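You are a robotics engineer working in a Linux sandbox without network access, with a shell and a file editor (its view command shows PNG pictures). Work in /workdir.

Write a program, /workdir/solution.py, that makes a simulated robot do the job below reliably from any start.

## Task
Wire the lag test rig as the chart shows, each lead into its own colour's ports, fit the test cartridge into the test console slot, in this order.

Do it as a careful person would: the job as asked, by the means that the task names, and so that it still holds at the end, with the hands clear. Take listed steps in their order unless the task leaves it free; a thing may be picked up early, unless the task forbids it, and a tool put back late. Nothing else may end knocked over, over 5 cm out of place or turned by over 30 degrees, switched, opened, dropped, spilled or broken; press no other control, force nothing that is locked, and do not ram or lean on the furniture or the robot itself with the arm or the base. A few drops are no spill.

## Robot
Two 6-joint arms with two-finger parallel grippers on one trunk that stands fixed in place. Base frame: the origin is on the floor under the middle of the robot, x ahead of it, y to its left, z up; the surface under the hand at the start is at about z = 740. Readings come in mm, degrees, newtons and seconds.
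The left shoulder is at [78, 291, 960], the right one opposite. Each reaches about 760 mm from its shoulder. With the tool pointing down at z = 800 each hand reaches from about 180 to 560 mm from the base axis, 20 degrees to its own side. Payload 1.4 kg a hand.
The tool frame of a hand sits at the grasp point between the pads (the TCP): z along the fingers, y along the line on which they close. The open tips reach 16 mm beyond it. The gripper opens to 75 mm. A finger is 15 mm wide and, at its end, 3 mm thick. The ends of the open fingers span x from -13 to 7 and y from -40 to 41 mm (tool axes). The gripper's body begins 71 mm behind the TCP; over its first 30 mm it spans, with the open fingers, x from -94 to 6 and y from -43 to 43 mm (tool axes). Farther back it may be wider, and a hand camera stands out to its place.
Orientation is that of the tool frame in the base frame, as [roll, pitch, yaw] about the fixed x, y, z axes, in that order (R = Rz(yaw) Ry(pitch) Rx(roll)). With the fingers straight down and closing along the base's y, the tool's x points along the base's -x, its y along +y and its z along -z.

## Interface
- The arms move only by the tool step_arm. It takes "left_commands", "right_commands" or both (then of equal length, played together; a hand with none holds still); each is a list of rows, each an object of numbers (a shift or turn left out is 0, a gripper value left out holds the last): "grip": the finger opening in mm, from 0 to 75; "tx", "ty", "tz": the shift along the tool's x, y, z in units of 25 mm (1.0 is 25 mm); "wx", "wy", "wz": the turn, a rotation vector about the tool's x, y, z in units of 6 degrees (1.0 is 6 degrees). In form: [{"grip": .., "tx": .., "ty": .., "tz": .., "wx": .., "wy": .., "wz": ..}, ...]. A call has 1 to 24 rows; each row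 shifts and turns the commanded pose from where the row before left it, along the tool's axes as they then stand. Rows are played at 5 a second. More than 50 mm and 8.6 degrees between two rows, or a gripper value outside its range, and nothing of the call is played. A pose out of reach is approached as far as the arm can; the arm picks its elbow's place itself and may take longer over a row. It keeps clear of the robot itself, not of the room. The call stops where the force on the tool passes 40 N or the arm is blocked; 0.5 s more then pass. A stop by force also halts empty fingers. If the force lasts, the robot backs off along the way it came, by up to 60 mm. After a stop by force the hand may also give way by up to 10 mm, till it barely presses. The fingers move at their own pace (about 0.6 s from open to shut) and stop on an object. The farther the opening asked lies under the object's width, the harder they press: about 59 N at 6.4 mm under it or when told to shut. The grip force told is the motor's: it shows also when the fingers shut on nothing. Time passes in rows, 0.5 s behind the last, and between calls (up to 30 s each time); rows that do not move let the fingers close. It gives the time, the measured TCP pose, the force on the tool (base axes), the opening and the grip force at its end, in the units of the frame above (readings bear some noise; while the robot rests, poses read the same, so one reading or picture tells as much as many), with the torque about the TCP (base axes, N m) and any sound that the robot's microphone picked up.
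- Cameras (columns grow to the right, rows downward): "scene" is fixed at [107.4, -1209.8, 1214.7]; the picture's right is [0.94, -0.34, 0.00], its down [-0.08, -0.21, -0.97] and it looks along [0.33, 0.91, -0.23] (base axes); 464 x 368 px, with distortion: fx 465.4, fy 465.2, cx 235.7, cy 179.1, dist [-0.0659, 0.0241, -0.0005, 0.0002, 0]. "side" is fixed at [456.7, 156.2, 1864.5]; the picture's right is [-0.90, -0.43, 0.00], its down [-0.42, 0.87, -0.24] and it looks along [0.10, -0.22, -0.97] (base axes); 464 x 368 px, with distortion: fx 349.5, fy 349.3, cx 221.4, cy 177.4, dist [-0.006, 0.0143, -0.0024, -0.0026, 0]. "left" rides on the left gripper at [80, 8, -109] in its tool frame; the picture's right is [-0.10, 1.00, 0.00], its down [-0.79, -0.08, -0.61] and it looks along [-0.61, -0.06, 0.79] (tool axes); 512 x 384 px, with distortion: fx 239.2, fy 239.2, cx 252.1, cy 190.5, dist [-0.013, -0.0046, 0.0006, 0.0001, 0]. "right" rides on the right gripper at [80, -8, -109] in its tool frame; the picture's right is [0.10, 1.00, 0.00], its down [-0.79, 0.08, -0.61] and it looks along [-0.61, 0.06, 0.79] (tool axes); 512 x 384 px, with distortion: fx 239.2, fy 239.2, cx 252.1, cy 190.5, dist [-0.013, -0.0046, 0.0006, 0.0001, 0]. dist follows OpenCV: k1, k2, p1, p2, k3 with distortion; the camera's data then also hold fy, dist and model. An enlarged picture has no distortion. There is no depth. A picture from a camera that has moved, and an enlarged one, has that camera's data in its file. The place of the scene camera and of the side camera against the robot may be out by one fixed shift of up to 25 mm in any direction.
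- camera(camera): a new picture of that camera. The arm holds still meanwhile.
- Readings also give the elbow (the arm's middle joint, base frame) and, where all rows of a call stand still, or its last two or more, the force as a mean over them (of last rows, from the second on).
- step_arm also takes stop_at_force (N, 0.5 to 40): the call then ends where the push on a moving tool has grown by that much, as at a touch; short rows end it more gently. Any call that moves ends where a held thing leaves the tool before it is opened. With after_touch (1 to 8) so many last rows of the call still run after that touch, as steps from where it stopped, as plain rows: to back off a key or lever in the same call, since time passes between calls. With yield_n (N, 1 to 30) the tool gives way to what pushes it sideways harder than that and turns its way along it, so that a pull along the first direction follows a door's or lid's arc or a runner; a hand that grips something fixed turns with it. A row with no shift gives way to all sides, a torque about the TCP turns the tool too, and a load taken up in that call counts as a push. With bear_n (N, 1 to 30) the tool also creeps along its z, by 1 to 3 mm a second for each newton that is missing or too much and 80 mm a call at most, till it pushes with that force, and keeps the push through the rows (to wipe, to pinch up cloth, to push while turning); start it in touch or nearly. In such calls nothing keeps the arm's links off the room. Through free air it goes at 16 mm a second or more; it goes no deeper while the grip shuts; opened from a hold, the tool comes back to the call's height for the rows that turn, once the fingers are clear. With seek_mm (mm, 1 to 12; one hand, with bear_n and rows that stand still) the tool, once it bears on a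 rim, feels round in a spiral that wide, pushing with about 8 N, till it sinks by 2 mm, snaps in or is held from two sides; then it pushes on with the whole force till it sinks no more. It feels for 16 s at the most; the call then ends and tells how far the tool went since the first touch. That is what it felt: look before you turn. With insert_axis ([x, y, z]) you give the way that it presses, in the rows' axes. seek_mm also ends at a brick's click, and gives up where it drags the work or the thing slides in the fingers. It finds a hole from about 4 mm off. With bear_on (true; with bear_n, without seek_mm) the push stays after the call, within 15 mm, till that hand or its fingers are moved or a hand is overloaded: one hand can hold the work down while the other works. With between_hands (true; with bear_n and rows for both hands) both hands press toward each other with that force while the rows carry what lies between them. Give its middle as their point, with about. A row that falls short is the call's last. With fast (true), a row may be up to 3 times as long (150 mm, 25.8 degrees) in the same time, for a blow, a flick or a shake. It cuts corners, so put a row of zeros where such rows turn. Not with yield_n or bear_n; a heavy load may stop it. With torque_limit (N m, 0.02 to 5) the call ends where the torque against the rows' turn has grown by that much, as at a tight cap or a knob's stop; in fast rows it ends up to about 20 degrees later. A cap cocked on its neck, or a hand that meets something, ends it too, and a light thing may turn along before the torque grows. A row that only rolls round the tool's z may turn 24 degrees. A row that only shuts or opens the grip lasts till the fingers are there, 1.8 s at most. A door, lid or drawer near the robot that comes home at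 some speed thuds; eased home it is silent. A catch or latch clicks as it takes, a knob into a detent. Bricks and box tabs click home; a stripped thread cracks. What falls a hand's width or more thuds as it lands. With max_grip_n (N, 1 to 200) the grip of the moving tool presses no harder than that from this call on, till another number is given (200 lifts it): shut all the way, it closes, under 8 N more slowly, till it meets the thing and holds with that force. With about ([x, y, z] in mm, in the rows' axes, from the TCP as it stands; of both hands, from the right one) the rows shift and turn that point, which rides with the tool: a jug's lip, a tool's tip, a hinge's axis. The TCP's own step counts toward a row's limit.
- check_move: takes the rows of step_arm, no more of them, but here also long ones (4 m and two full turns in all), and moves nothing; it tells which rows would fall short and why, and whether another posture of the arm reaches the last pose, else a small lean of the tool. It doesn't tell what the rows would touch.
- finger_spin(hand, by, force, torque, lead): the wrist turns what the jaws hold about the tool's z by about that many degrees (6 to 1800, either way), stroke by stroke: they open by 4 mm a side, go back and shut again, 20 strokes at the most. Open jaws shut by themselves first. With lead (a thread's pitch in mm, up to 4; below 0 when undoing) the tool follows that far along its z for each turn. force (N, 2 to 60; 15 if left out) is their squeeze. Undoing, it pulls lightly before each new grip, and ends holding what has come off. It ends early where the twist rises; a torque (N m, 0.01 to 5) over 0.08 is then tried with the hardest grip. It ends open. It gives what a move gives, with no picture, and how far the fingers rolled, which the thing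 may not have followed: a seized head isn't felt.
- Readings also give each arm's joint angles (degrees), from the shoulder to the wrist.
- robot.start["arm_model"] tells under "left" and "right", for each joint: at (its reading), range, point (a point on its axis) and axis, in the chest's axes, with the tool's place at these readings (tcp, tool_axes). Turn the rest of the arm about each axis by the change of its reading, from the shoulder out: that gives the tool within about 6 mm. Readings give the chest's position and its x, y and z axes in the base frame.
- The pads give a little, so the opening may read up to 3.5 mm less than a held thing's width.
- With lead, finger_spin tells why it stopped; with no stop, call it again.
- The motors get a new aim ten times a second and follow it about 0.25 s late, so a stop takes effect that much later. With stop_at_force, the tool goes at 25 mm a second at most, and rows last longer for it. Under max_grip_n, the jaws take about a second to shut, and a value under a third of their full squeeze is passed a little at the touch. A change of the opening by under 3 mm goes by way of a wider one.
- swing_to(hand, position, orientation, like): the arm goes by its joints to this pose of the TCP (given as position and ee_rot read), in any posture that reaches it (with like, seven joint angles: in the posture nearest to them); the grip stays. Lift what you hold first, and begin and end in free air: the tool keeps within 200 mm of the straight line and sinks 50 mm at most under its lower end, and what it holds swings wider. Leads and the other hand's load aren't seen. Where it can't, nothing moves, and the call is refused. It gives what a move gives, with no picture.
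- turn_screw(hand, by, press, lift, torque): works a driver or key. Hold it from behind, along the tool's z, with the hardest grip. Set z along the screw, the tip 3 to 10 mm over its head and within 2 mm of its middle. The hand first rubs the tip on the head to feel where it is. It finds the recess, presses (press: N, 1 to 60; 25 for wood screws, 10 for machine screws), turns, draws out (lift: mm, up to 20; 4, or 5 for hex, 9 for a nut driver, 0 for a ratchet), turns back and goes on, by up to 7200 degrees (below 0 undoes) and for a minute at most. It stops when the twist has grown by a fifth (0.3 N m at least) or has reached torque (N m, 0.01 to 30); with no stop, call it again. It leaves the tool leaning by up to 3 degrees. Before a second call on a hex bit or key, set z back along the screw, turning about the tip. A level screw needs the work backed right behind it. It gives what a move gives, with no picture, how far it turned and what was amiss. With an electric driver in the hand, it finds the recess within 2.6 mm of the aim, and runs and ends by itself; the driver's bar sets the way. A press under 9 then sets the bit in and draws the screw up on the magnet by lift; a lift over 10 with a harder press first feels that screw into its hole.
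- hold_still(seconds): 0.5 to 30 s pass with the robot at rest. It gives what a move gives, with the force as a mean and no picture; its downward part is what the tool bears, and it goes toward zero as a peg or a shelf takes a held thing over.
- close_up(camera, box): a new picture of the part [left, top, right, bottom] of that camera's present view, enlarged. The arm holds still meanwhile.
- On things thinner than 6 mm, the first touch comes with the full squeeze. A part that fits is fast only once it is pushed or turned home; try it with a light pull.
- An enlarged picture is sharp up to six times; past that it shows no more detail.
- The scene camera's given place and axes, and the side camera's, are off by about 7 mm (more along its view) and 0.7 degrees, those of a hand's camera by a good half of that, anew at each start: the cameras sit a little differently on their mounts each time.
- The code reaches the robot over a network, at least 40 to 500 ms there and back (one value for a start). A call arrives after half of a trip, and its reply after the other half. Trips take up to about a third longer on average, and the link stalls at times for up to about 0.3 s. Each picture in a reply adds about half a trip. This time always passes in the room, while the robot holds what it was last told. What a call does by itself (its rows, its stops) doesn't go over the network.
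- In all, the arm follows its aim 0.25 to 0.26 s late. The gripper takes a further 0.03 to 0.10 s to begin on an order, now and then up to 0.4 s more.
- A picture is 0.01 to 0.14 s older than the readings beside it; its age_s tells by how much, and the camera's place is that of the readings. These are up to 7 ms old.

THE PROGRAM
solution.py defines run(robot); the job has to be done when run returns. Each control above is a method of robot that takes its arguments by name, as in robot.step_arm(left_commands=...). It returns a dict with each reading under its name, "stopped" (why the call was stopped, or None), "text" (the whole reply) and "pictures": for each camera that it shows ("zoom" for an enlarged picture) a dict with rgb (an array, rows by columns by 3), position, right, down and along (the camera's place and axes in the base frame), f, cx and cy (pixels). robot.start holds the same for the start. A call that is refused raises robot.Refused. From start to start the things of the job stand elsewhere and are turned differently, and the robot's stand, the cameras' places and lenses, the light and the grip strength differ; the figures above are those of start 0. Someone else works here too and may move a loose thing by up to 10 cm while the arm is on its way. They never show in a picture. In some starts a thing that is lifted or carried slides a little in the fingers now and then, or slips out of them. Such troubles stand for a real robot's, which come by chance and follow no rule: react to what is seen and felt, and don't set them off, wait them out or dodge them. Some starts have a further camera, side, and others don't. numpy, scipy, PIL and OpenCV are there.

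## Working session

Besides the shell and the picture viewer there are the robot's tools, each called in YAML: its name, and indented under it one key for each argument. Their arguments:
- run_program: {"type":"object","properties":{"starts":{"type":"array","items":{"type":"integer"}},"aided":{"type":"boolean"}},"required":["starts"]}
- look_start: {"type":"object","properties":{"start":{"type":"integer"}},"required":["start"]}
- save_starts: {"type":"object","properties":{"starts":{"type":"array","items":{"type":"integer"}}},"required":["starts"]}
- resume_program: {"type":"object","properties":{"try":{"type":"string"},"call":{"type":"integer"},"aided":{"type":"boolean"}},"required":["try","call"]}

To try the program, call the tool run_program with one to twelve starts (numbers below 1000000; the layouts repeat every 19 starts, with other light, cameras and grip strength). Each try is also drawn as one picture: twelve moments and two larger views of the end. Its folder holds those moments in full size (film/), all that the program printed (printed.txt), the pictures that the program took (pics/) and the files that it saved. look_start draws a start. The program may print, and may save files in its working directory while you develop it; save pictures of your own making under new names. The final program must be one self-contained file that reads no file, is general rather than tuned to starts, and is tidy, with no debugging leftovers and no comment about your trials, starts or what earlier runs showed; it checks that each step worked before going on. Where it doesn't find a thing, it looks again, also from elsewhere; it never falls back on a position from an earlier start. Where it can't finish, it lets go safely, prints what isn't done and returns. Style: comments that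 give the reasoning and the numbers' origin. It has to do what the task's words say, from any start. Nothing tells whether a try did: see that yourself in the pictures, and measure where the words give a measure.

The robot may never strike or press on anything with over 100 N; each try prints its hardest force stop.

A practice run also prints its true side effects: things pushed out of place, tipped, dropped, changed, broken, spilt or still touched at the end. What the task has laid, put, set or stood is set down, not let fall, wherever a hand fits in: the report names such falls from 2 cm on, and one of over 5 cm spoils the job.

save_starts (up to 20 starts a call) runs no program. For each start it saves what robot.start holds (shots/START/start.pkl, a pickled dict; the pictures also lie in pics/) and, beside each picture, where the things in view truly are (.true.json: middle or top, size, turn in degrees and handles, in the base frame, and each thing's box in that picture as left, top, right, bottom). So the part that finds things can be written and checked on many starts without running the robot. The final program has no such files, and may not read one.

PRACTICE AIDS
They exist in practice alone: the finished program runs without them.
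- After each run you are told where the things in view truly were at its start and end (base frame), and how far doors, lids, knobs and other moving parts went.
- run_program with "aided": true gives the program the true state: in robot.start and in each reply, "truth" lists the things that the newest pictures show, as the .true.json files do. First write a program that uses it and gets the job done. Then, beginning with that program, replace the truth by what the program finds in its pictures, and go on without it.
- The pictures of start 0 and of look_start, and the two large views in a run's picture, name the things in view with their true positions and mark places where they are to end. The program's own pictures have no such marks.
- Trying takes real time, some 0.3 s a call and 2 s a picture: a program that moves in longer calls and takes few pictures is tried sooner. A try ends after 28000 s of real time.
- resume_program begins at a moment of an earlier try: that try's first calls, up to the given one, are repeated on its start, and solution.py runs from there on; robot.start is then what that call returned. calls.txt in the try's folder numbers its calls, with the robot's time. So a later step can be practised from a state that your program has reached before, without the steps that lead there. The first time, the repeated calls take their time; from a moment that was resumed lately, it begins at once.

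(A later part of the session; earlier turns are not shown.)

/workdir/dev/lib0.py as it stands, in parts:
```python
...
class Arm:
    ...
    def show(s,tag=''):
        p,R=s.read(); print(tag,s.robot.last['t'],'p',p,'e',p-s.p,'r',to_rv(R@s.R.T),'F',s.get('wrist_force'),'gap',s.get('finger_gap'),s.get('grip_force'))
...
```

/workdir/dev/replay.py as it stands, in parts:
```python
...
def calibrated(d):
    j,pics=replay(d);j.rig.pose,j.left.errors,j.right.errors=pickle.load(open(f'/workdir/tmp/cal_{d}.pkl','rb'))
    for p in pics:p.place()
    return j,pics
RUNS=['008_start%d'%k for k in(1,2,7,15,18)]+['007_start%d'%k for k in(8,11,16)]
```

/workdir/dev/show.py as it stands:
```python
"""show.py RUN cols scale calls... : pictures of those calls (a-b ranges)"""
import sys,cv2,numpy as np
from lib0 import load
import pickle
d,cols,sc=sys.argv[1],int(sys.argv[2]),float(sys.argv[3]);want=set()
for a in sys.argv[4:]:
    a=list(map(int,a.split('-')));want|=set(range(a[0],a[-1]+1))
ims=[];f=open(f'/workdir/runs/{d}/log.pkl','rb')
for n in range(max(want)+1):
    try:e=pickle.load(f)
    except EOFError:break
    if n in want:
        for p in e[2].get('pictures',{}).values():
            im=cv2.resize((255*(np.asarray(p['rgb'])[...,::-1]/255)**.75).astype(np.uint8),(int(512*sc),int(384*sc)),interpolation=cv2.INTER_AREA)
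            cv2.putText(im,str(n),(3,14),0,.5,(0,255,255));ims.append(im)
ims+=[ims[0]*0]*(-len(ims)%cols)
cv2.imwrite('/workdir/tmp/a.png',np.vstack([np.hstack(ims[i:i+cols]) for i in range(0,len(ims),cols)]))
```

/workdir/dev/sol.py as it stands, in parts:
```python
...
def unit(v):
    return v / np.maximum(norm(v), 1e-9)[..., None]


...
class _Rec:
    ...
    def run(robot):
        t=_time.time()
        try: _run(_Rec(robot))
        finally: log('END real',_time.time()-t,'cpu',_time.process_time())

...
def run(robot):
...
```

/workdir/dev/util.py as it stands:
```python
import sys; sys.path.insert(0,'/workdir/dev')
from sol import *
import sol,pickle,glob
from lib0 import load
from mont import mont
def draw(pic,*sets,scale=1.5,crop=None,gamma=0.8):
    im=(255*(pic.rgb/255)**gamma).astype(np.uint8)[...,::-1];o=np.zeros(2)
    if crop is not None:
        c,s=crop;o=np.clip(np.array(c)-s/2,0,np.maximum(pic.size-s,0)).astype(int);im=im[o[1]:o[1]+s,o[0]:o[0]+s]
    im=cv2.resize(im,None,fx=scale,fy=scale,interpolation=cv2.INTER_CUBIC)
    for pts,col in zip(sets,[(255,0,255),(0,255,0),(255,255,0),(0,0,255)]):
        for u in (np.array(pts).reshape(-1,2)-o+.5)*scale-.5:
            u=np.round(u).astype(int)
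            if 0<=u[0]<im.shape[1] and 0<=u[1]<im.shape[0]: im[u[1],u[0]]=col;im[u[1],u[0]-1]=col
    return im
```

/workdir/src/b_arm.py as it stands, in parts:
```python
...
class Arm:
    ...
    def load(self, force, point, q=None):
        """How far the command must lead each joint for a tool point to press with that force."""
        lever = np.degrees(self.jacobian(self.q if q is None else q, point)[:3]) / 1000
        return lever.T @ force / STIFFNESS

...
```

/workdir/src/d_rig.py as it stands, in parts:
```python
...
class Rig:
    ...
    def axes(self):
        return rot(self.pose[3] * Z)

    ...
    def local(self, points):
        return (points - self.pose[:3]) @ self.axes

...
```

```bash
cd /workdir && ls -l --time-style=full-iso runs/013*/ck* runs/013*/log.txt | cut -c24-; grep -E "see|TRY" runs/013_start9/log.txt | sed -n 1,42p | cut -c1-190 | tr -s ' '; sed -n 24,60p runs/013_start9/calls.txt | tr '\n' ';'
```

```text
t 38862 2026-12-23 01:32:18.135371714 +0000 runs/013_start0/ck_17.pkl
t 38765 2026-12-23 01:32:32.215372387 +0000 runs/013_start0/ck_25.pkl
t 15992 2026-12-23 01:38:26.375389319 +0000 runs/013_start0/log.txt
t 38998 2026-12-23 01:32:13.355060443 +0000 runs/013_start3/ck_17.pkl
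t 38903 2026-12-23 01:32:24.578243677 +0000 runs/013_start3/ck_24.pkl
t 15442 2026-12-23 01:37:02.707385319 +0000 runs/013_start3/log.txt
t 39005 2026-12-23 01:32:18.126829744 +0000 runs/013_start9/ck_17.pkl
t 38909 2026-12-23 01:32:32.835372417 +0000 runs/013_start9/ck_24.pkl
t 18860 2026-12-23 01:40:23.283394907 +0000 runs/013_start9/log.txt
[26] see [-0.51 0.13 1.06 0.2 -0.44] 0.83 refit [-0.51 0.24 0.82] tip [-28.21 3.08 14.84] e [1.89 2.38] bias [0. 0.26 0.53]
[28] see [-0.51 0.13 1.06 0.2 -0.44] 0.85 refit [-0.16 -0.1 -0.12] tip [-7.21 0.07 -3.98] e [-0.3 -7.2] bias [-0.01 -0.41 0.77]
[31] see [-0.51 0.13 1.06 0.2 -0.44] 0.86 refit [-0.07 0.02 -0.11] tip [-0.18 -0.9 -0.37] e [-0.92 -0.48] bias [-0.01 -0.47 0.89]
[33] TRY 0 2 0 n 1 e [-0.92 -0.48] touch [-0.18 -0.43 -1.26] press [1.67 1.27 0.99] wiggle [2.23 0.95 1.22] IN
[37] see [ 0.45 0. 0.58 0.26 -0.54] 0.8 refit [ 0.96 -0.09 -0.54] tip [-31.12 0.87 9.22] e [-1.01 -5. ] bias [-0. -0.09 0.09]
[39] see [ 0.45 0. 0.58 0.26 -0.54] 0.8 refit [-0.71 0.1 0.3 ] tip [-5.58 0.87 0.38] e [ 0.54 -2.08] bias [0. 0.24 1.51]
[42] see [ 0.45 0. 0.58 0.26 -0.54] 0.82 refit [-1.6 0.14 0.56] tip [ 2.55 0.01 -0.12] e [0.17 0.71] bias [-0.01 -0.54 1. ]
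[43] TRY 1 1 0 n 1 e [0.17 0.71] touch [ 2.55 0.55 -1.12] press [-0.52 -0.15 -0.33] wiggle [-0.52 -0.15 -0.33] IN
[47] see [ 1.05 -0.07 0.23 0.29 -0.2 ] 0.76 refit [ 0.61 -0.06 -0.17] tip [-26.29 0.36 15.52] e [-1.01 4.09] bias [-0. -0.28 0.76]
[49] see [ 1.05 -0.07 0.23 0.29 -0.2 ] 0.8 refit [-0.3 0.03 0.06] tip [-6.11 2.3 -1.38] e [ 1.97 -4.08] bias [0. 0.34 1.89]
[53] see [ 1.05 -0.07 0.23 0.29 -0.2 ] 0.81 refit [-1.78 0.19 0.52] tip [ 2.23 -0.02 0.29] e [0.13 1.03] bias [-0.01 -0.71 1.7 ]
[54] TRY 0 0 0 n 2 e [0.13 1.03] touch [ 2.23 0.69 -1.41] press [-0.05 -0.36 -0.27] wiggle [-0.05 -0.36 -0.27] IN
[58] see [ 0.36 -0.01 0.62 0.25 -0.64] 0.8 refit [-0.69 0.04 0.15] tip [-27.91 -2.39 13.84] e [-4.23 1.58] bias [0. 0. 0.]
[60] see [ 0.36 -0.01 0.62 0.25 -0.64] 0.8 refit [-0.4 0.02 0.16] tip [-6.92 -3.31 -2.14] e [-3.76 -5.19] bias [-0. -0.36 1.93]
[65] see [ 0.36 -0.01 0.62 0.25 -0.64] 0.87 refit [-0.53 0.06 0.3 ] tip [ 0.53 0.8 -2.01] e [ 0.83 -1.9 ] bias [0.01 0.8 1.08]
[67] TRY 1 1 0 n 3 e [ 0.83 -1.9 ] touch [ 0.53 -0. -3.09] press [-0.75 -0.31 -0.47] wiggle [-0.32 -0.42 -0.17] 
[69] see [ 0.36 -0.01 0.62 0.25 -0.64] 0.81 refit [-0.62 0.06 0.35] tip [ 0.6 0.5 -1.29] e [ 0.54 -1.15] bias [0.01 0.46 1.84]
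[76] see [ 0.36 -0.01 0.62 0.25 -0.64] 0.85 refit [-0.86 0.11 0.44] tip [ 0.34 -2.04 -1.05] e [-2.02 -1. ] bias [-0. -0.08 1.35]
[78] TRY 1 1 1 n 3 e [-2.02 -1. ] touch [ 0.34 -1.96 -2.41] press [-0.32 -0.06 -0.36] wiggle [2.57 0.82 1.23] IN
[82] see [-0.14 0.04 0.89 0.19 -0.67] 0.84 refit [-0.5 0.02 0.26] tip [-30.32 -1.94 13.08] e [-3.67 -0.15] bias [-0.01 -0.92 0.52]
[84] see [-0.14 0.04 0.89 0.19 -0.67] 0.87 refit [-0.26 0.02 0.09] tip [-4.38 -1.37 0.18] e [-1.62 -1.72] bias [-0. -0.23 0.81]
[88] see [-0.14 0.04 0.89 0.19 -0.67] 0.85 refit [-0.3 0.04 0.07] tip [ 0.15 1.42 -1.79] e [ 1.41 -1.81] bias [-0.01 -0.5 0.23]
[89] TRY 0 2 0 n 2 e [ 1.41 -1.81] touch [ 0.15 1.92 -2.02] press [ 2.7 -0.76 1.92] wiggle [ 2.7 -0.76 1.92] IN
[93] see [-0.48 0.05 1.06 0.08 -0.76] 0.87 refit [-0.34 -0.06 0.11] tip [-27.67 -2.3 13.98] e [-4. 2.02] bias [-0. -0.25 0.38]
[95] see [-0.48 0.05 1.06 0.08 -0.76] 0.81 refit [-0.33 0.12 0.08] tip [-4.93 0.02 -1.12] e [-0.25 -3.25] bias [-0.01 -0.63 0.55]
[99] see [-0.48 0.05 1.06 0.08 -0.76] 0.81 refit [-0.09 0.12 0.03] tip [ 0.04 -0.39 -2.87] e [-0.43 -2.93] bias [-0.03 -2.16 -0.68]
[101] TRY 1 3 0 n 2 e [-0.43 -2.93] touch [ 0.04 1.77 -2.19] press [-0.74 -1.1 -0.31] wiggle [-0.7 -1.12 -0.52] 
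[103] see [-0.48 0.05 1.06 0.08 -0.76] 0.85 refit [ 0.14 0.11 -0. ] tip [ 0.09 -0.32 -3.08] e [-0.36 -3.12] bias [-0.01 -1.13 -0.75]
[108] see [-0.48 0.05 1.06 0.08 -0.76] 0.79 refit [-0.01 0.11 0.01] tip [-0.31 2.2 0.29] e [2.14 0.12] bias [ 0. 0.21 -0.09]
[110] TRY 1 3 1 n 2 e [2.14 0.12] touch [-0.31 1.98 0.38] press [-0.15 1.56 -0.23] wiggle [ 0.88 -0.17 0.39] 
[112] see [-0.48 0.05 1.06 0.08 -0.76] 0.81 refit [-0.1 0. 0.05] tip [1.55 0.23 0.79] e [0.24 1.36] bias [-0.02 -1.95 -0.53]
[119] see [-0.48 0.05 1.06 0.08 -0.76] 0.88 refit [ 0.46 0.06 -0.13] tip [ 0.14 1.06 -2.72] e [ 1.04 -2.73] bias [-0.02 -1.81 -0.69]
[121] TRY 1 3 2 n 2 e [ 1.04 -2.73] touch [ 0.14 2.87 -2.03] press [-0.79 -0.71 -0.29] wiggle [-0.67 -1.21 -0.39] 
[123] see [-0.48 0.05 1.06 0.08 -0.76] 0.83 refit [ 0.13 0.1 -0.06] tip [ 0.17 0.35 -2.75] e [ 0.33 -2.75] bias [-0.03 -2.61 -0.72]
[129] see [-0.48 0.05 1.06 0.08 -0.76] 0.84 refit [-0.05 0.06 0.04] tip [-0.63 3.81 0.01] e [ 3.76 -0.29] bias [ 0. 0. -0.35]
[131] TRY 1 3 3 n 2 e [ 3.76 -0.29] touch [-0.63 3.8 0.36] press [-0.08 1.12 -0.48] wiggle [ 0.19 0.72 -0.36] 
[133] see [-0.48 0.05 1.06 0.08 -0.76] 0.87 refit [ 0.06 0.09 -0.02] tip [ 0.3 3.26 -0.28] e [ 3.24 -0.2 ] bias [-0.04 -2.81 -0.68]
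[140] see [-0.48 0.05 1.06 0.08 -0.76] 0.83 refit [ 0.27 0.08 -0.12] tip [ 0.25 2.67 -1.09] e [ 2.65 -1.03] bias [-0.02 -1.62 -0.88]
[142] TRY 1 3 4 n 2 e [ 2.65 -1.03] touch [ 0.25 4.29 -0.2 ] press [-0.91 -0.31 -0.55] wiggle [ 1.78 -3.32 0.81] IN
[146] see [-0.22 0.04 0.91 0.19 -0.66] 0.85 refit [ 0.26 0.06 -0.09] tip [-30.21 0.43 12.2 ] e [-1.21 -0.99] bias [-0. -0.13 -0.3 ]
[148] see [-0.22 0.04 0.91 0.19 -0.66] 0.86 refit [-0.02 -0.01 -0.05] tip [-5.52 0.62 -3.21] e [ 0.31 -5.63] bias [-0. -0.06 -0.1 ]
[151] see [-0.22 0.04 0.91 0.19 -0.66] 0.84 refit [-0.03 -0.04 0.03] tip [ 1.17 -0.92 -0.42] e [-0.87 0. ] bias [-0.01 -1.09 -0.83]
24 46.5 s step_arm;25 49.0 s step_arm;26 49.4 s close_up;27 52.2 s step_arm;28 52.6 s close_up;29 54.1 s step_arm;30 55.8 s step_arm;31 56.2 s close_up;32 58.2 s step_arm;33 60.3 s step_arm;34 61.8 s step_arm;35 63.2 s step_arm;36 65.3 s step_arm;37 65.8 s close_up;38 68.5 s step_arm;39 68.9 s close_up;40 70.8 s step_arm;41 72.5 s step_arm;42 72.9 s close_up;43 74.9 s step_arm;44 76.4 s step_arm;45 77.9 s step_arm;46 79.5 s step_arm;47 79.9 s close_up;48 82.7 s step_arm;49 83.0 s close_up;50 85.0 s step_arm;51 86.3 s step_arm;52 88.0 s step_arm;53 88.4 s close_up;54 90.3 s step_arm;55 91.8 s step_arm;56 93.3 s step_arm;57 95.0 s step_arm;58 95.4 s close_up;59 98.1 s step_arm;60 98.5 s close_up;
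```

```bash
cd /workdir/dev; python3 show.py 013_start9 4 0.8 58-75 93-100 157 168
```

```text
(no output)
```

View /workdir/tmp/a.png

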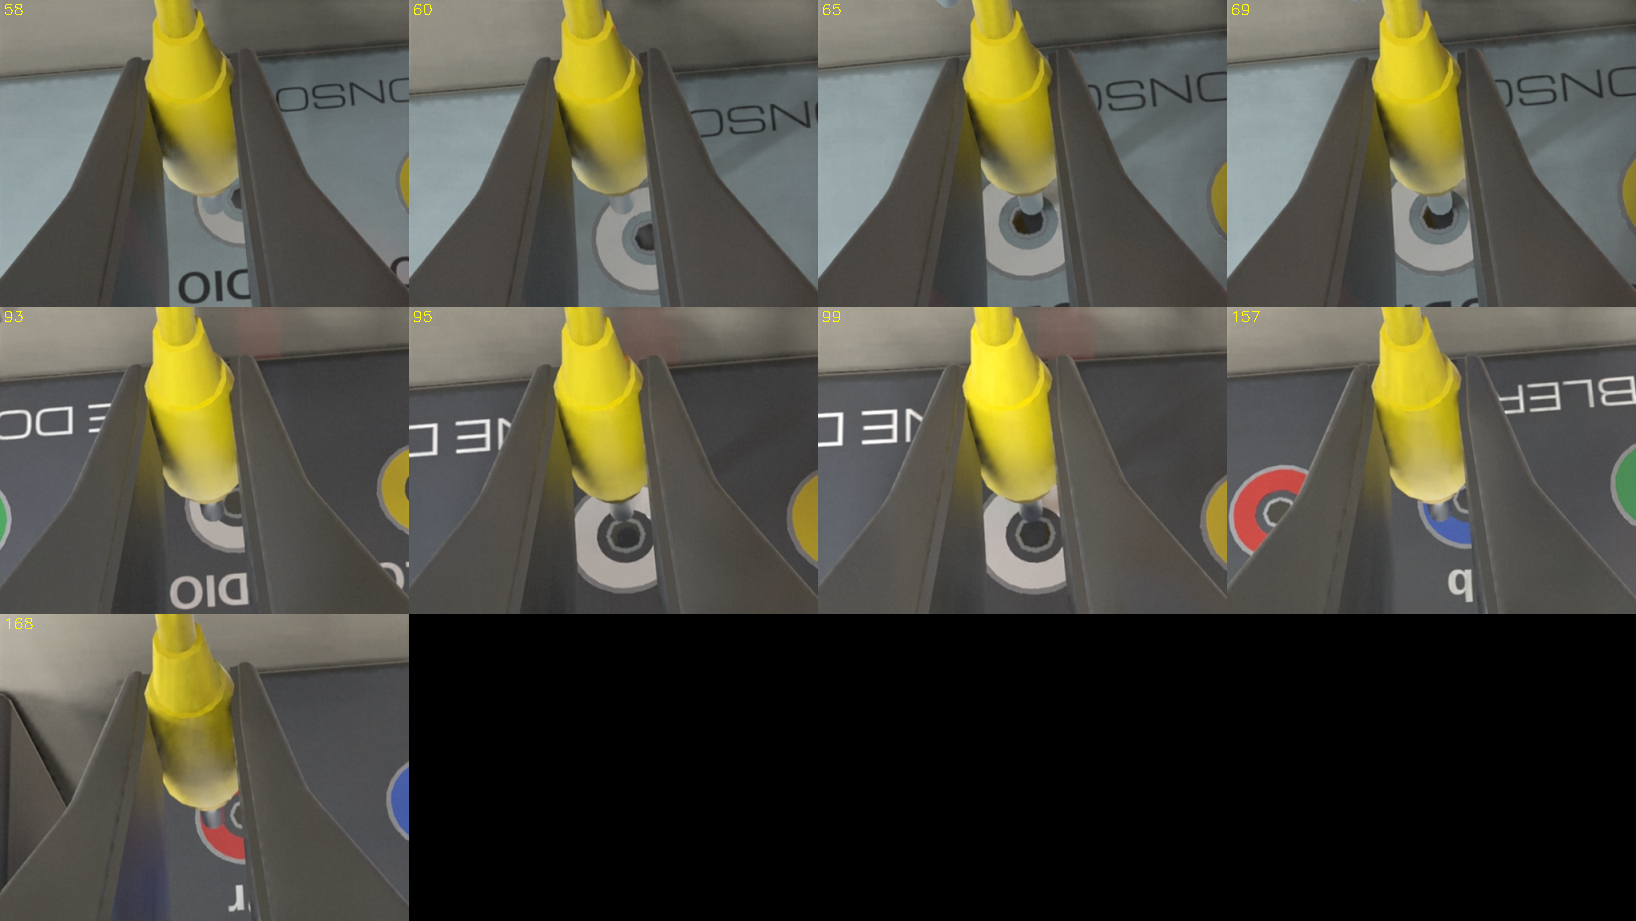

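```bash
cd /workdir/dev; cat exp2.py | tail -25; cat lib0.py | head -30; cat > t6.py <<'EOF'
from replay import *
for d in RUNS[:5]:
    j,pics=calibrated(d)
    print(d,j.rig.pose,[(p.n,p.arm.side[0],round(p.focal[0]/239,1)) for p in pics if p.kind=='close_up'])
EOF
python3 t6.py
```

```text
            c=np.array(T['centre']);c[2]=rig.bench+6;yaw=T['yaw']+90
            keep.append(('plug',j.zoom(arm,c,6),c,yaw))
            arm.grip(32);p,r=arm.pose()
            keep.append(('finger',j.zoom(arm,p+r@[0,0,5],6)))
            for pitch,dy,h in((0,-50*arm.sign,70),(25,0,40)):
                R=hand_axes(pitch,yaw+dy)
                if go(arm,(c+[0,0,130],R),(c+[0,0,h+11],R),grip=32 if h>50 else 18):
                    keep.append(('plug',j.zoom(arm,c,5),c,yaw))
            p,r=arm.pose();keep.append(('finger',j.zoom(arm,p+r@[0,0,5],6)))
            rig.sight(j.look(arm))
            go(arm,(p+[0,0,90],r),grip=4)
        if arm is j.left:
            for x,y,z,pitch,yaw in ((-120,-40,200,0,45),(-60,-50,170,0,85),(-150,20,170,10,10)):
                if go(arm,(rig.world([x,y,z]),hand_axes(pitch,yaw))):
                    keep.append(('cartw',j.look(arm)));keep.append(('cart',j.zoom(arm,rig.world([-90,60,30]),2)))
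            for x,y,z,pitch,yaw in ((-10,-18,150,20,0),(0,10,150,20,-35)):
                if go(arm,(rig.world([x,y,z]),hand_axes(pitch,yaw))):
                    keep.append(('slot',j.zoom(arm,rig.world([52,-18,60]),3)));rig.sight(j.look(arm))
        j.park(arm)
    except Failed as e: print(e)
    for k in keep:k[1].place()
    for a in j.rig.arms: a.robot=None;log(a.errors)
    print(rig.pose)
    out=[(k[0],k[1].arm.side,{n:v for n,v in k[1].__dict__.items() if n!='arm'},*k[2:]) for k in keep]
    _pickle.dump((out,j.rig.pose,{a.side:a.errors for a in j.rig.arms},np.sqrt(np.diag(j.rig.cov))),open('out.pkl','wb'))
import numpy as np, time, pickle
from scipy.spatial.transform import Rotation as Ro
np.set_printoptions(precision=2,suppress=True,linewidth=200)
def rpy(a): return Ro.from_euler('xyz',a,degrees=True).as_matrix()
def to_rpy(R): return Ro.from_matrix(R).as_euler('xyz',degrees=True)
def rv(v): return Ro.from_rotvec(v,degrees=True).as_matrix()
def to_rv(R): return Ro.from_matrix(R).as_rotvec(degrees=True)
DOWN=np.diag([-1.,1,-1])
def tool(pitch,yaw=0,roll=0): return rv([0,0,yaw])@rv([roll,0,0])@rv([0,-pitch,0])@DOWN
class Rec:
    def __init__(s,robot):
        s.r=robot; s.start=robot.start; s.Refused=robot.Refused; s.f=open('log.pkl','wb'); s.last=robot.start; s.tag=None
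        pickle.dump(('start',{},robot.start,None),s.f)
    def __getattr__(s,n):
        def f(**k):
            r=getattr(s.r,n)(**k)
            if 'left_position' in r: s.last=r
            pickle.dump((n,k,r,s.tag),s.f); s.f.flush()
            return r
        return f
class Arm:
    def __init__(s,robot,side):
        s.robot=robot; s.side=side; s.p,s.R=s.read()
    def get(s,k): return np.array(s.robot.last[s.side+'_'+k])
    def read(s): return s.get('position'),rpy(s.get('ee_rot'))
    def rows(s,p,R,step=25,turn=6,n=1):
        dw=to_rv(s.R.T@R); dp=np.array(p,float)-s.p
        n=int(max(n,np.ceil(np.linalg.norm(dp)/step),np.ceil(np.linalg.norm(dw)/turn)))
        rows=[]
        for i in range(n):
008_start1 [556.   344.48 737.7   -0.02] [(18, 'r', np.float64(1.9)), (19, 'r', np.float64(1.9)), (20, 'r', np.float64(5.9)), (22, 'r', np.float64(6.0)), (24, 'r', np.float64(5.0)), (26, 'r', np.float64(5.0)), (27, 'r', np.float64(6.0)), (47, 'l', np.float64(2.0)), (50, 'l', np.float64(2.0)), (53, 'l', np.float64(2.0)), (55, 'l', np.float64(3.0)), (58, 'l', np.float64(3.0))]
008_start2 [557.76 338.4  737.53  -0.15] [(18, 'r', np.float64(1.9)), (19, 'r', np.float64(1.9)), (20, 'r', np.float64(6.0)), (22, 'r', np.float64(6.0)), (24, 'r', np.float64(5.0)), (26, 'r', np.float64(5.0)), (27, 'r', np.float64(6.0)), (47, 'l', np.float64(2.0)), (50, 'l', np.float64(2.0)), (53, 'l', np.float64(2.0)), (55, 'l', np.float64(3.0)), (58, 'l', np.float64(3.0))]
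008_start7 [554.23 390.14 735.47   0.31] [(34, 'l', np.float64(2.0)), (37, 'l', np.float64(2.0)), (40, 'l', np.float64(2.0)), (42, 'l', np.float64(3.0)), (45, 'l', np.float64(3.0))]
008_start15 [555.62 387.59 737.77   0.35] [(33, 'l', np.float64(1.9)), (34, 'l', np.float64(1.9)), (35, 'l', np.float64(6.0)), (37, 'l', np.float64(6.0)), (39, 'l', np.float64(5.0)), (41, 'l', np.float64(5.0)), (42, 'l', np.float64(6.0)), (47, 'l', np.float64(2.0)), (50, 'l', np.float64(2.0)), (53, 'l', np.float64(2.0)), (55, 'l', np.float64(3.0)), (58, 'l', np.float64(3.0))]
008_start18 [554.78 341.12 737.89   0.36] [(34, 'l', np.float64(2.0)), (37, 'l', np.float64(2.0)), (40, 'l', np.float64(2.0)), (42, 'l', np.float64(3.0)), (45, 'l', np.float64(3.0))]
```

```bash
cd /workdir/dev; python3 show.py 008_start1 4 0.85 18 19 47 50 53 55 58 24; cp ../tmp/a.png ../tmp/b.png; python3 show.py 008_start15 4 0.85 33 34 47 50 53 55 58 39; python3 -c "
import cv2,numpy as np
cv2.imwrite('/workdir/tmp/a.png',np.vstack([cv2.imread('/workdir/tmp/b.png'),cv2.imread('/workdir/tmp/a.png')]))"
```

```text
(no output)
```

View /workdir/tmp/a.png

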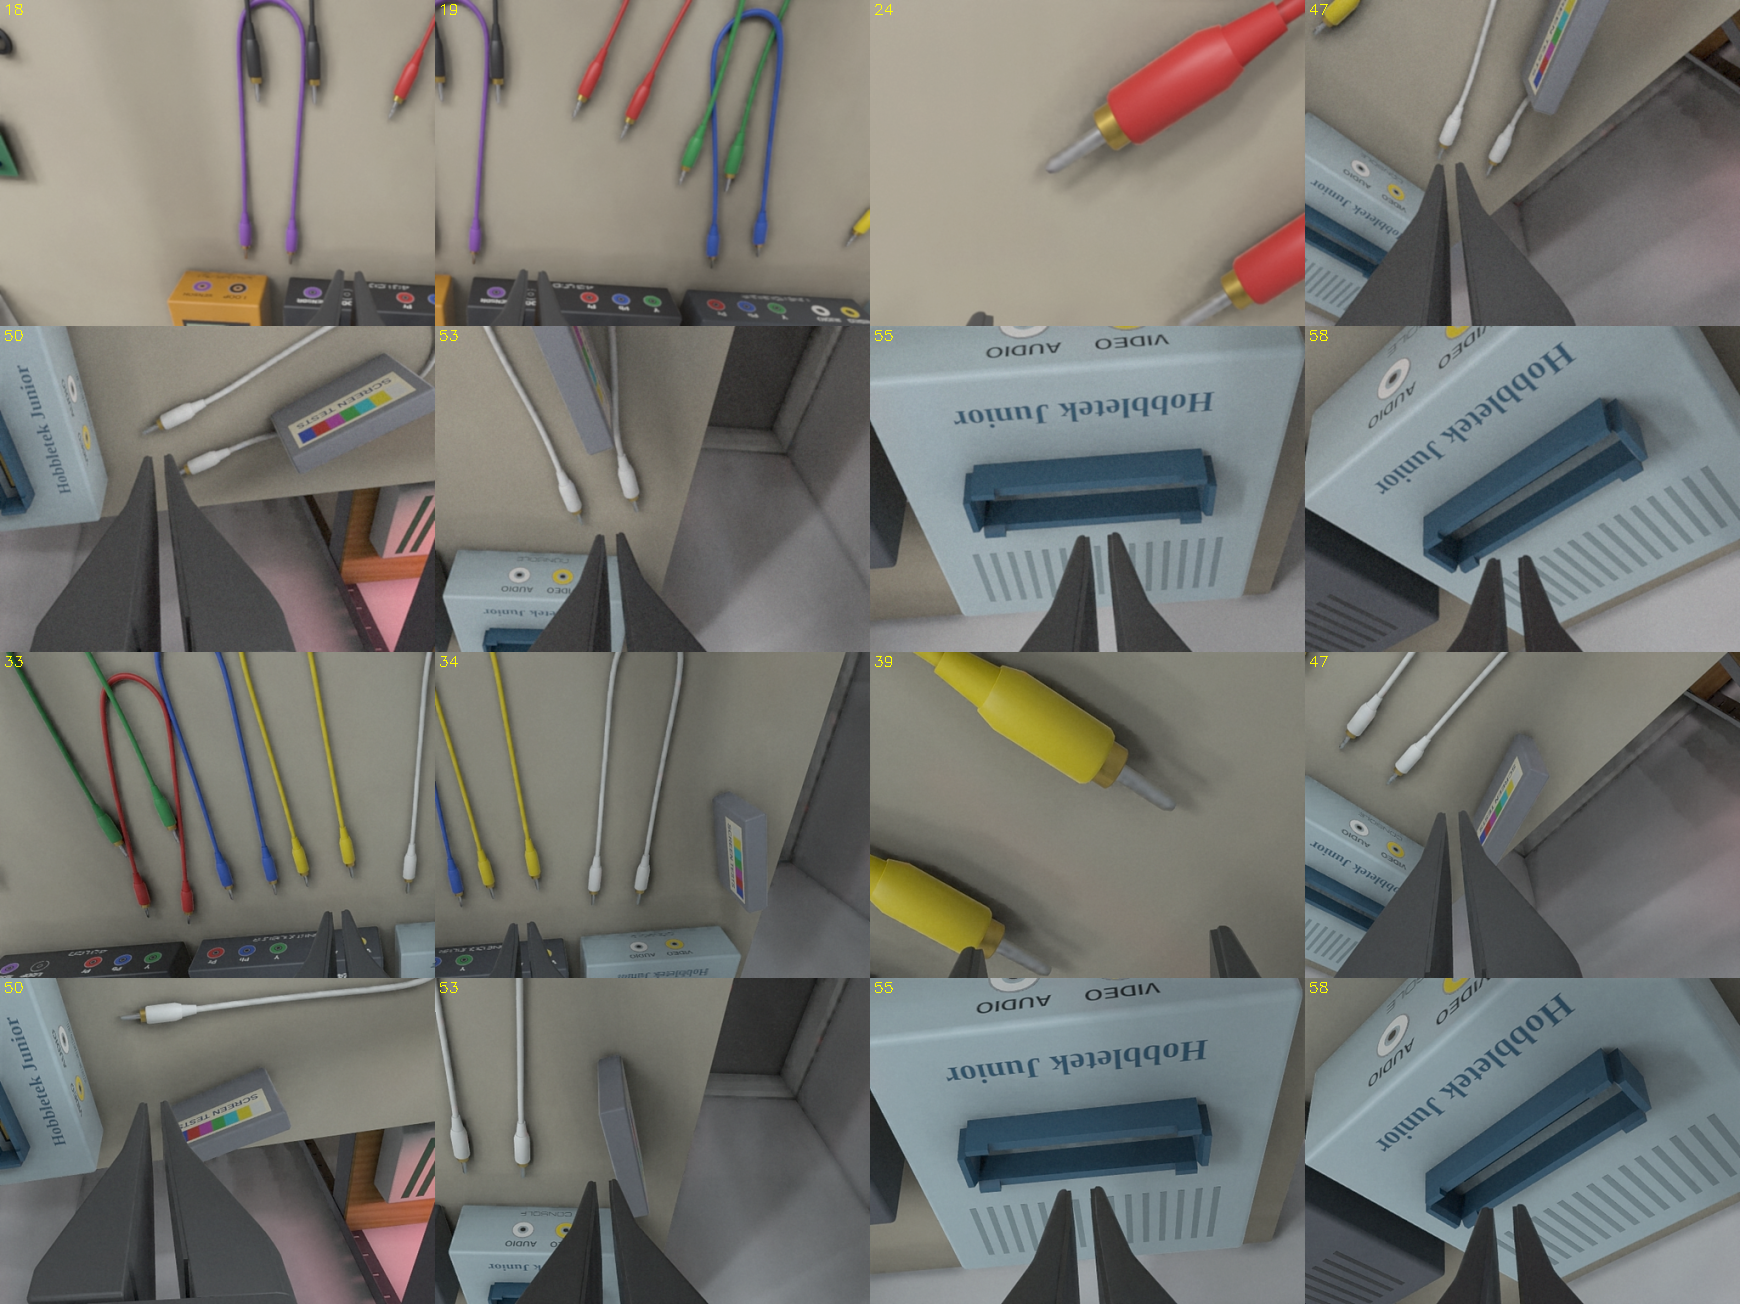

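```bash
cd /workdir/dev; cat > t7.py <<'EOF'
from replay import *
ims=[]
for d,ns in (('008_start15',(55,58)),('008_start18',(42,45))):
    j,pics=calibrated(d)
    for p in pics:
        if p.n in ns:
            im=(255*(p.rgb/255)**.55).astype(np.uint8)[70:310,90:450,::-1];ims.append(cv2.resize(im,None,fx=2.4,fy=2.4,interpolation=cv2.INTER_CUBIC))
cv2.imwrite('/workdir/tmp/a.png',np.vstack([np.hstack(ims[:2]),np.hstack(ims[2:])]))
EOF
python3 t7.py; cp ../tmp/a.png ../tmp/b.png; python3 - <<'EOF'
import subprocess,cv2,numpy as np
o=[]
for d,c in (('008_start2','47 50 53'),('008_start7','34 37 40'),('008_start18','34 37 40')):
    subprocess.run(f'python3 show.py {d} 3 1 {c}',shell=True);o.append(cv2.imread('/workdir/tmp/a.png'))
cv2.imwrite('/workdir/tmp/a.png',np.vstack(o))
EOF
```

```text
(no output)
```

View /workdir/tmp/b.png

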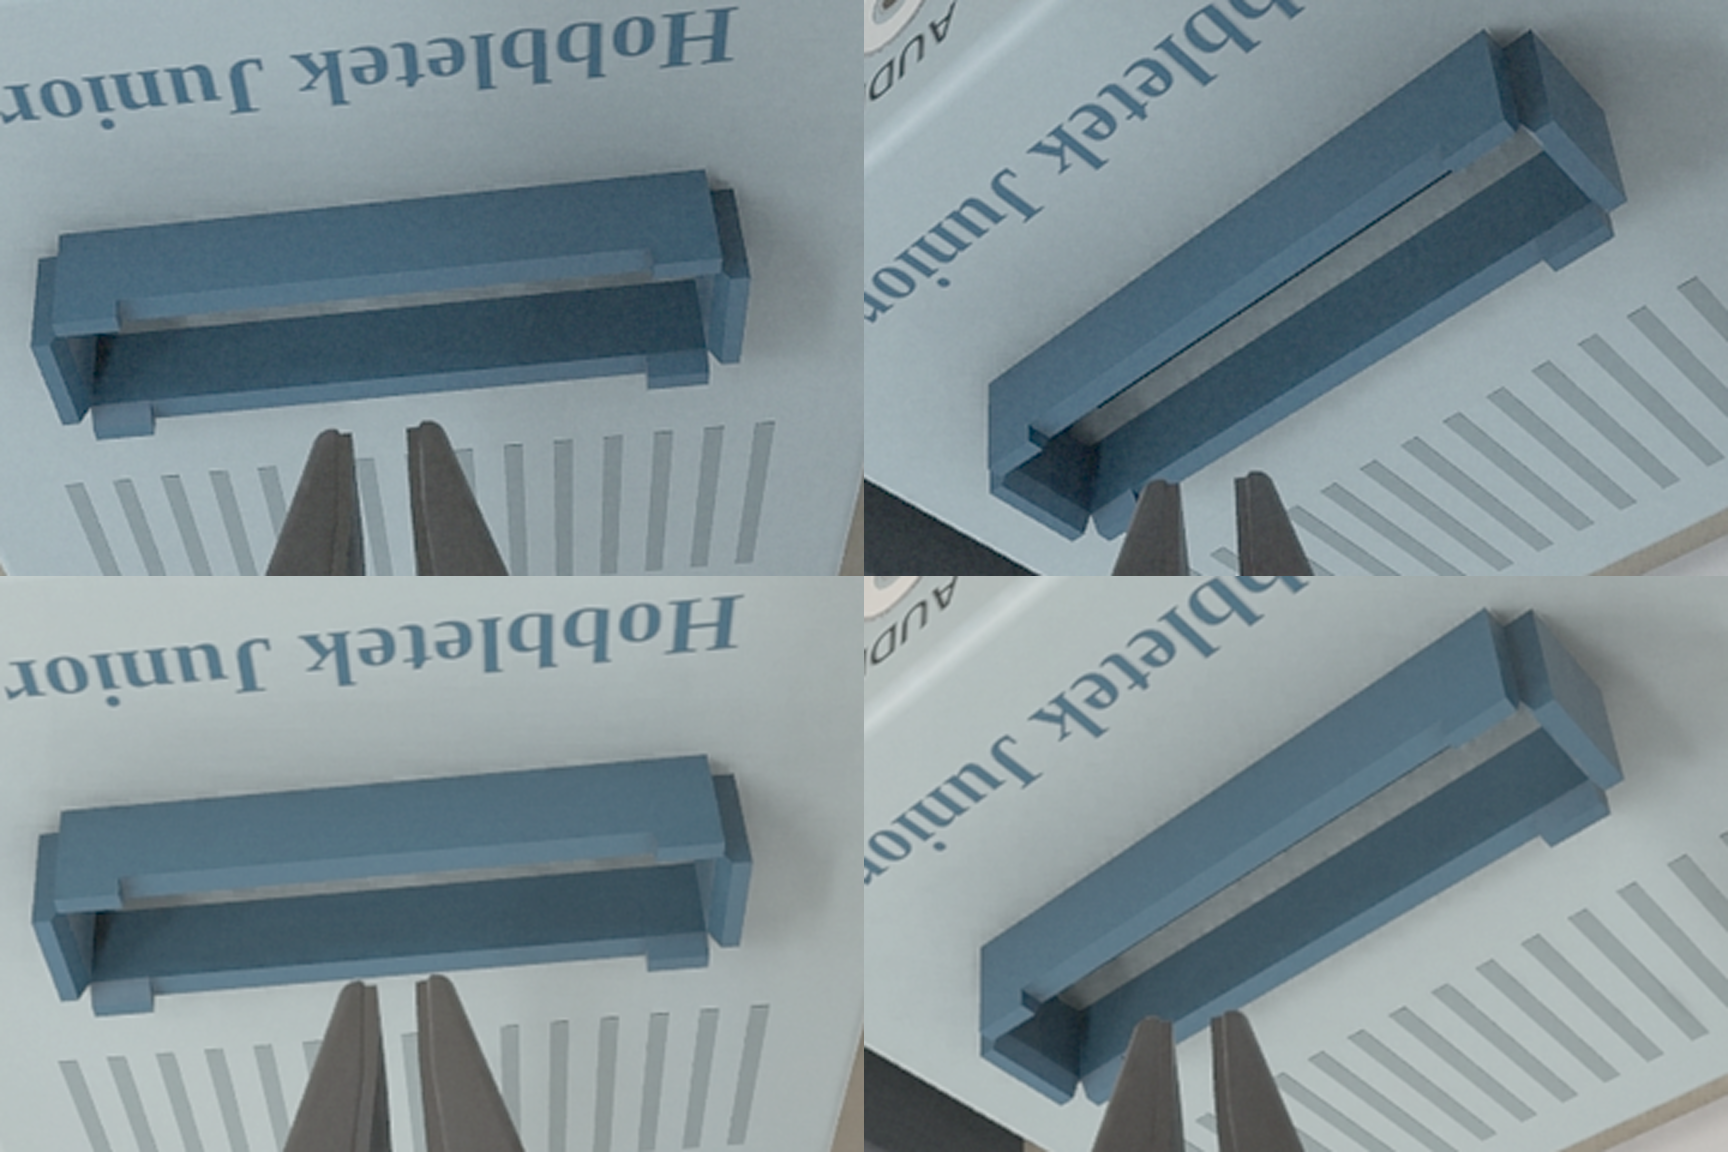

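View /workdir/tmp/a.png

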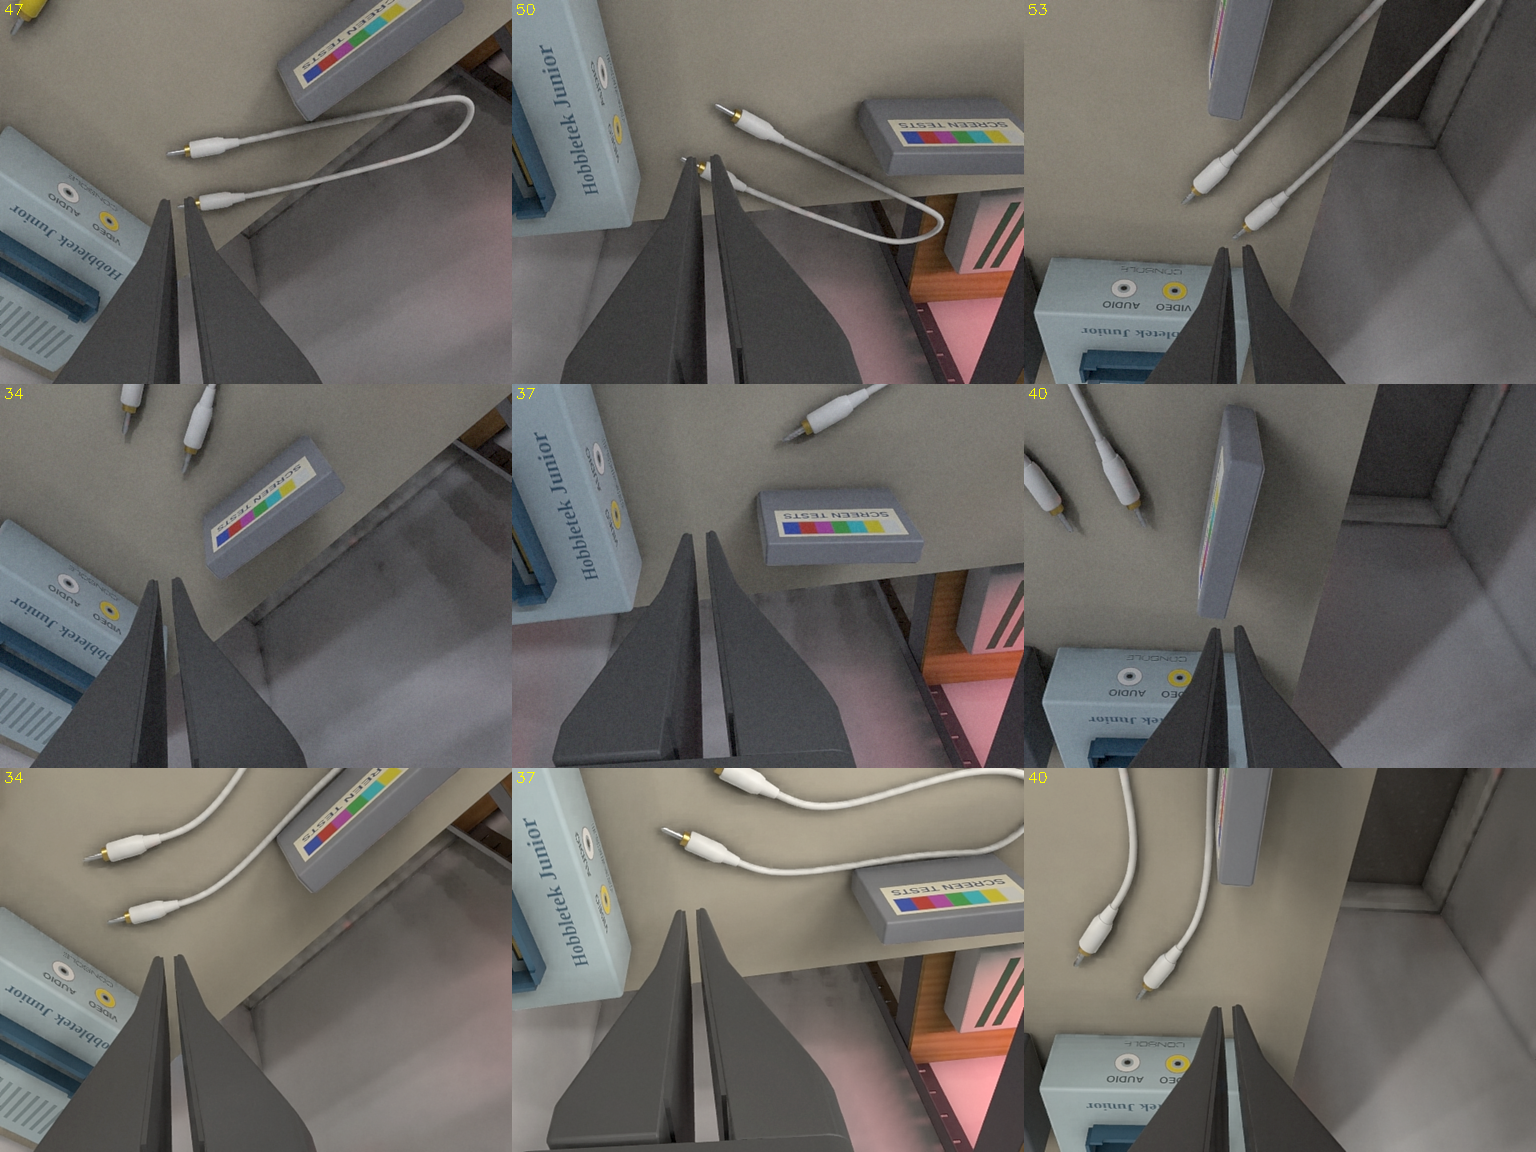

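```bash
cd /workdir/dev; cat > tune_cart.py <<'EOF'
from replay import *
from scipy.optimize import least_squares
def onz(p,px,z):
    d=p.axes@np.r_[(np.array(px)-p.centre)/p.focal,1];return p.eye+d*(z-p.eye[2])/d[2]
def tri(obs):
    A=np.zeros((3,3));b=np.zeros(3)
    for p,px in obs:
        d=unit(p.axes@np.r_[(np.array(px)-p.centre)/p.focal,1]);M=np.eye(3)-np.outer(d,d);A+=M;b+=M@p.eye
    return np.linalg.solve(A,b)
j,pics=calibrated('008_start15');P={p.n:p for p in pics}
f=lambda x,y:((x%864+.5)/2.4-.5+90,(y%576+.5)/2.4-.5+70)
for name,a,b in [('front foot L',(706,170),(1485,30)),('front foot R',(59,235),(990,383)),('front top outer L',(722,260),(1515,120)),('front top inner L',(721,272),(1521,131)),('end foot L',(734,190),(1531,30)),('end top outer far L',(740,362),(1627,203)),('back top outer L',(709,383),(1614,236)),('back top outer L2',(648,388),(1557,271)),('back top outer R',(98,439),(1102,538)),('end top outer far R',(62,424),(1076,540)),('front tab R inner',(118,330),(1040,449)),('back wall foot L',(694,280),(1545,150))]:
    print(name,j.rig.local(tri([(P[55],f(*a)),(P[58],f(*b))])))
j,pics=calibrated('008_start7');P={p.n:p for p in pics}
g=lambda x,y:(x%512,y%384)
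for name,a,b in [('label a',(209,541),(774,509)),('label b',(303,456),(901,508)),('label c',(318,468),(911,533)),('label d',(216,555),(775,535)),('top back 1',(222,579),(768,564)),('top back 2',(345,488),(921,561)),('bar',(216,542),(783,521)),('bar2',(298,486),(886,533))]:
    print(name,j.rig.local(tri([(P[34],g(*a)),(P[37],g(*b))])))
print(j.rig.local(onz(P[37],(245,107),j.rig.bench)),j.rig.local(onz(P[37],(378,105),j.rig.bench)))
EOF
python3 tune_cart.py
```

```text
front foot L [50.85 23.21 41.99]
front foot R [ 50.72 -69.35  41.88]
front top outer L [53.53 23.55 56.78]
front top inner L [54.93 23.41 57.56]
end foot L [55.08 27.4  41.95]
end top outer far L [74.1  27.25 57.69]
back top outer L [78.18 23.04 57.56]
back top outer L2 [78.61 14.09 57.14]
back top outer R [ 74.83 -68.61  59.99]
end top outer far R [ 74.59 -74.36  57.01]
front tab R inner [ 53.13 -60.38  59.18]
back wall foot L [66.2  21.25 48.75]
label a [-93.55  14.67  32.01]
label b [-166.89   19.75   38.14]
label c [-168.26   26.06   53.66]
label d [-92.36  22.3   44.61]
top back 1 [-86.16  32.78  56.54]
top back 2 [-171.67   40.58   63.01]
bar [-97.87  16.95  40.43]
bar2 [-154.83   25.7    51.7 ]
[-87.86  11.55   0.  ] [-173.59   25.08    0.  ]
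```

```bash
cd /workdir/dev; cat test_cal.py; grep -h errors ../runs/013_start*/log.txt | tr -s ' '; python3 - <<'EOF'
import json,glob
for k in (0,1,2,7,15,18):
    for f in glob.glob(f'/workdir/shots/{k}/pics/*.true.json'):
        t=json.load(open(f));g=[x for x in (t if isinstance(t,list) else sum([v for v in t.values() if isinstance(v,list)],[])) if 'cartr' in str(x)]
        if g: print(k,g);break
EOF
ls -l --time-style=full-iso ../tmp/cal_008_start15.pkl
```

```text
import sys; sys.path.insert(0,'dev')
from sol import *
from lib0 import load
import time,pickle
for run in ('004_start0','004_start8','004_start11'):
    L=load(f'runs/{run}/log.pkl')
    class Rb: start=L[0][2]
    arms={s:Arm(Rb,s) for s in('left','right')};rig=Rig(list(arms.values()));t0=time.time();cnt=[]
    for n,k,r,tag in L[1:]:
        if n!='camera': last=r;continue
        a=arms[k['camera']];a.take(last);a.q_command=a.inverse(*tag,a.q)
        p=Picture(r['pictures'][a.side],a)
        if a not in rig.bench_rgb: rig.learn_bench_colour(p)
        n=sum(s[0].arm is a for s in rig.sightings)
        cnt.append(len(rig.sight(p,search=n<5)))
    print(cnt,time.time()-t0);print(rig.pose);sd=np.sqrt(np.diag(rig.cov))
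    for a in arms.values(): print(a.errors)
    print(sd[:16])
    print('wobble',np.std([s[0].wobble for s in rig.sightings],0),'rest',np.median(abs(np.concatenate([s[0].left_over for s in rig.sightings]))))
    o=[]
    for i in range(14):
        A=[];b=[]
        for p,pts,px,*_ in rig.sightings:
            for P,u in zip(pts,px):
                if abs(P[1]+PORTS[i][1])<1:
                    at=rig.port(i);s0=p.project(at)
                    if norm(u-s0)<1.5: A.append(np.stack([p.project(at+ax)-s0 for ax in (X,Y,Z)],-1));b.append(u-s0)
        o.append(np.r_[np.linalg.lstsq(np.vstack(A),np.concatenate(b),rcond=None)[0],len(A)/10] if A else np.zeros(4))
    print(np.array(o).T)
    pickle.dump((rig.pose,{s:a.errors for s,a in arms.items()}),open(f'tmp/cal_{run}.pkl','wb'))
[17] errors [ 0. 0.34 -0.1 -1.81 2.52 2.92 -4.01 -0.74 2.08 -0.1 -0.63 0.15 -0.01 0.02 -0.39] [554.71 293.25 737.69 0.57]
[17] errors [-0. 0.36 0.16 -0.19 0.26 0.61 -0.98 5.54 2.74 0.19 -0.42 -0.13 -0.01 0. 0.2 ] [556.07 337.62 736.64 -0.01]
[17] errors [-0. 0.7 0.16 5.62 -1.85 1.16 -3.15 1.06 -0.86 -0.04 0.35 -0.07 -0.01 0. -0.66] [556.9 329.02 738.18 -0.72]
-rw-r--r-- 1 agent agent 482 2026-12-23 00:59:35.494766808 +0000 ../tmp/cal_008_start15.pkl
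```

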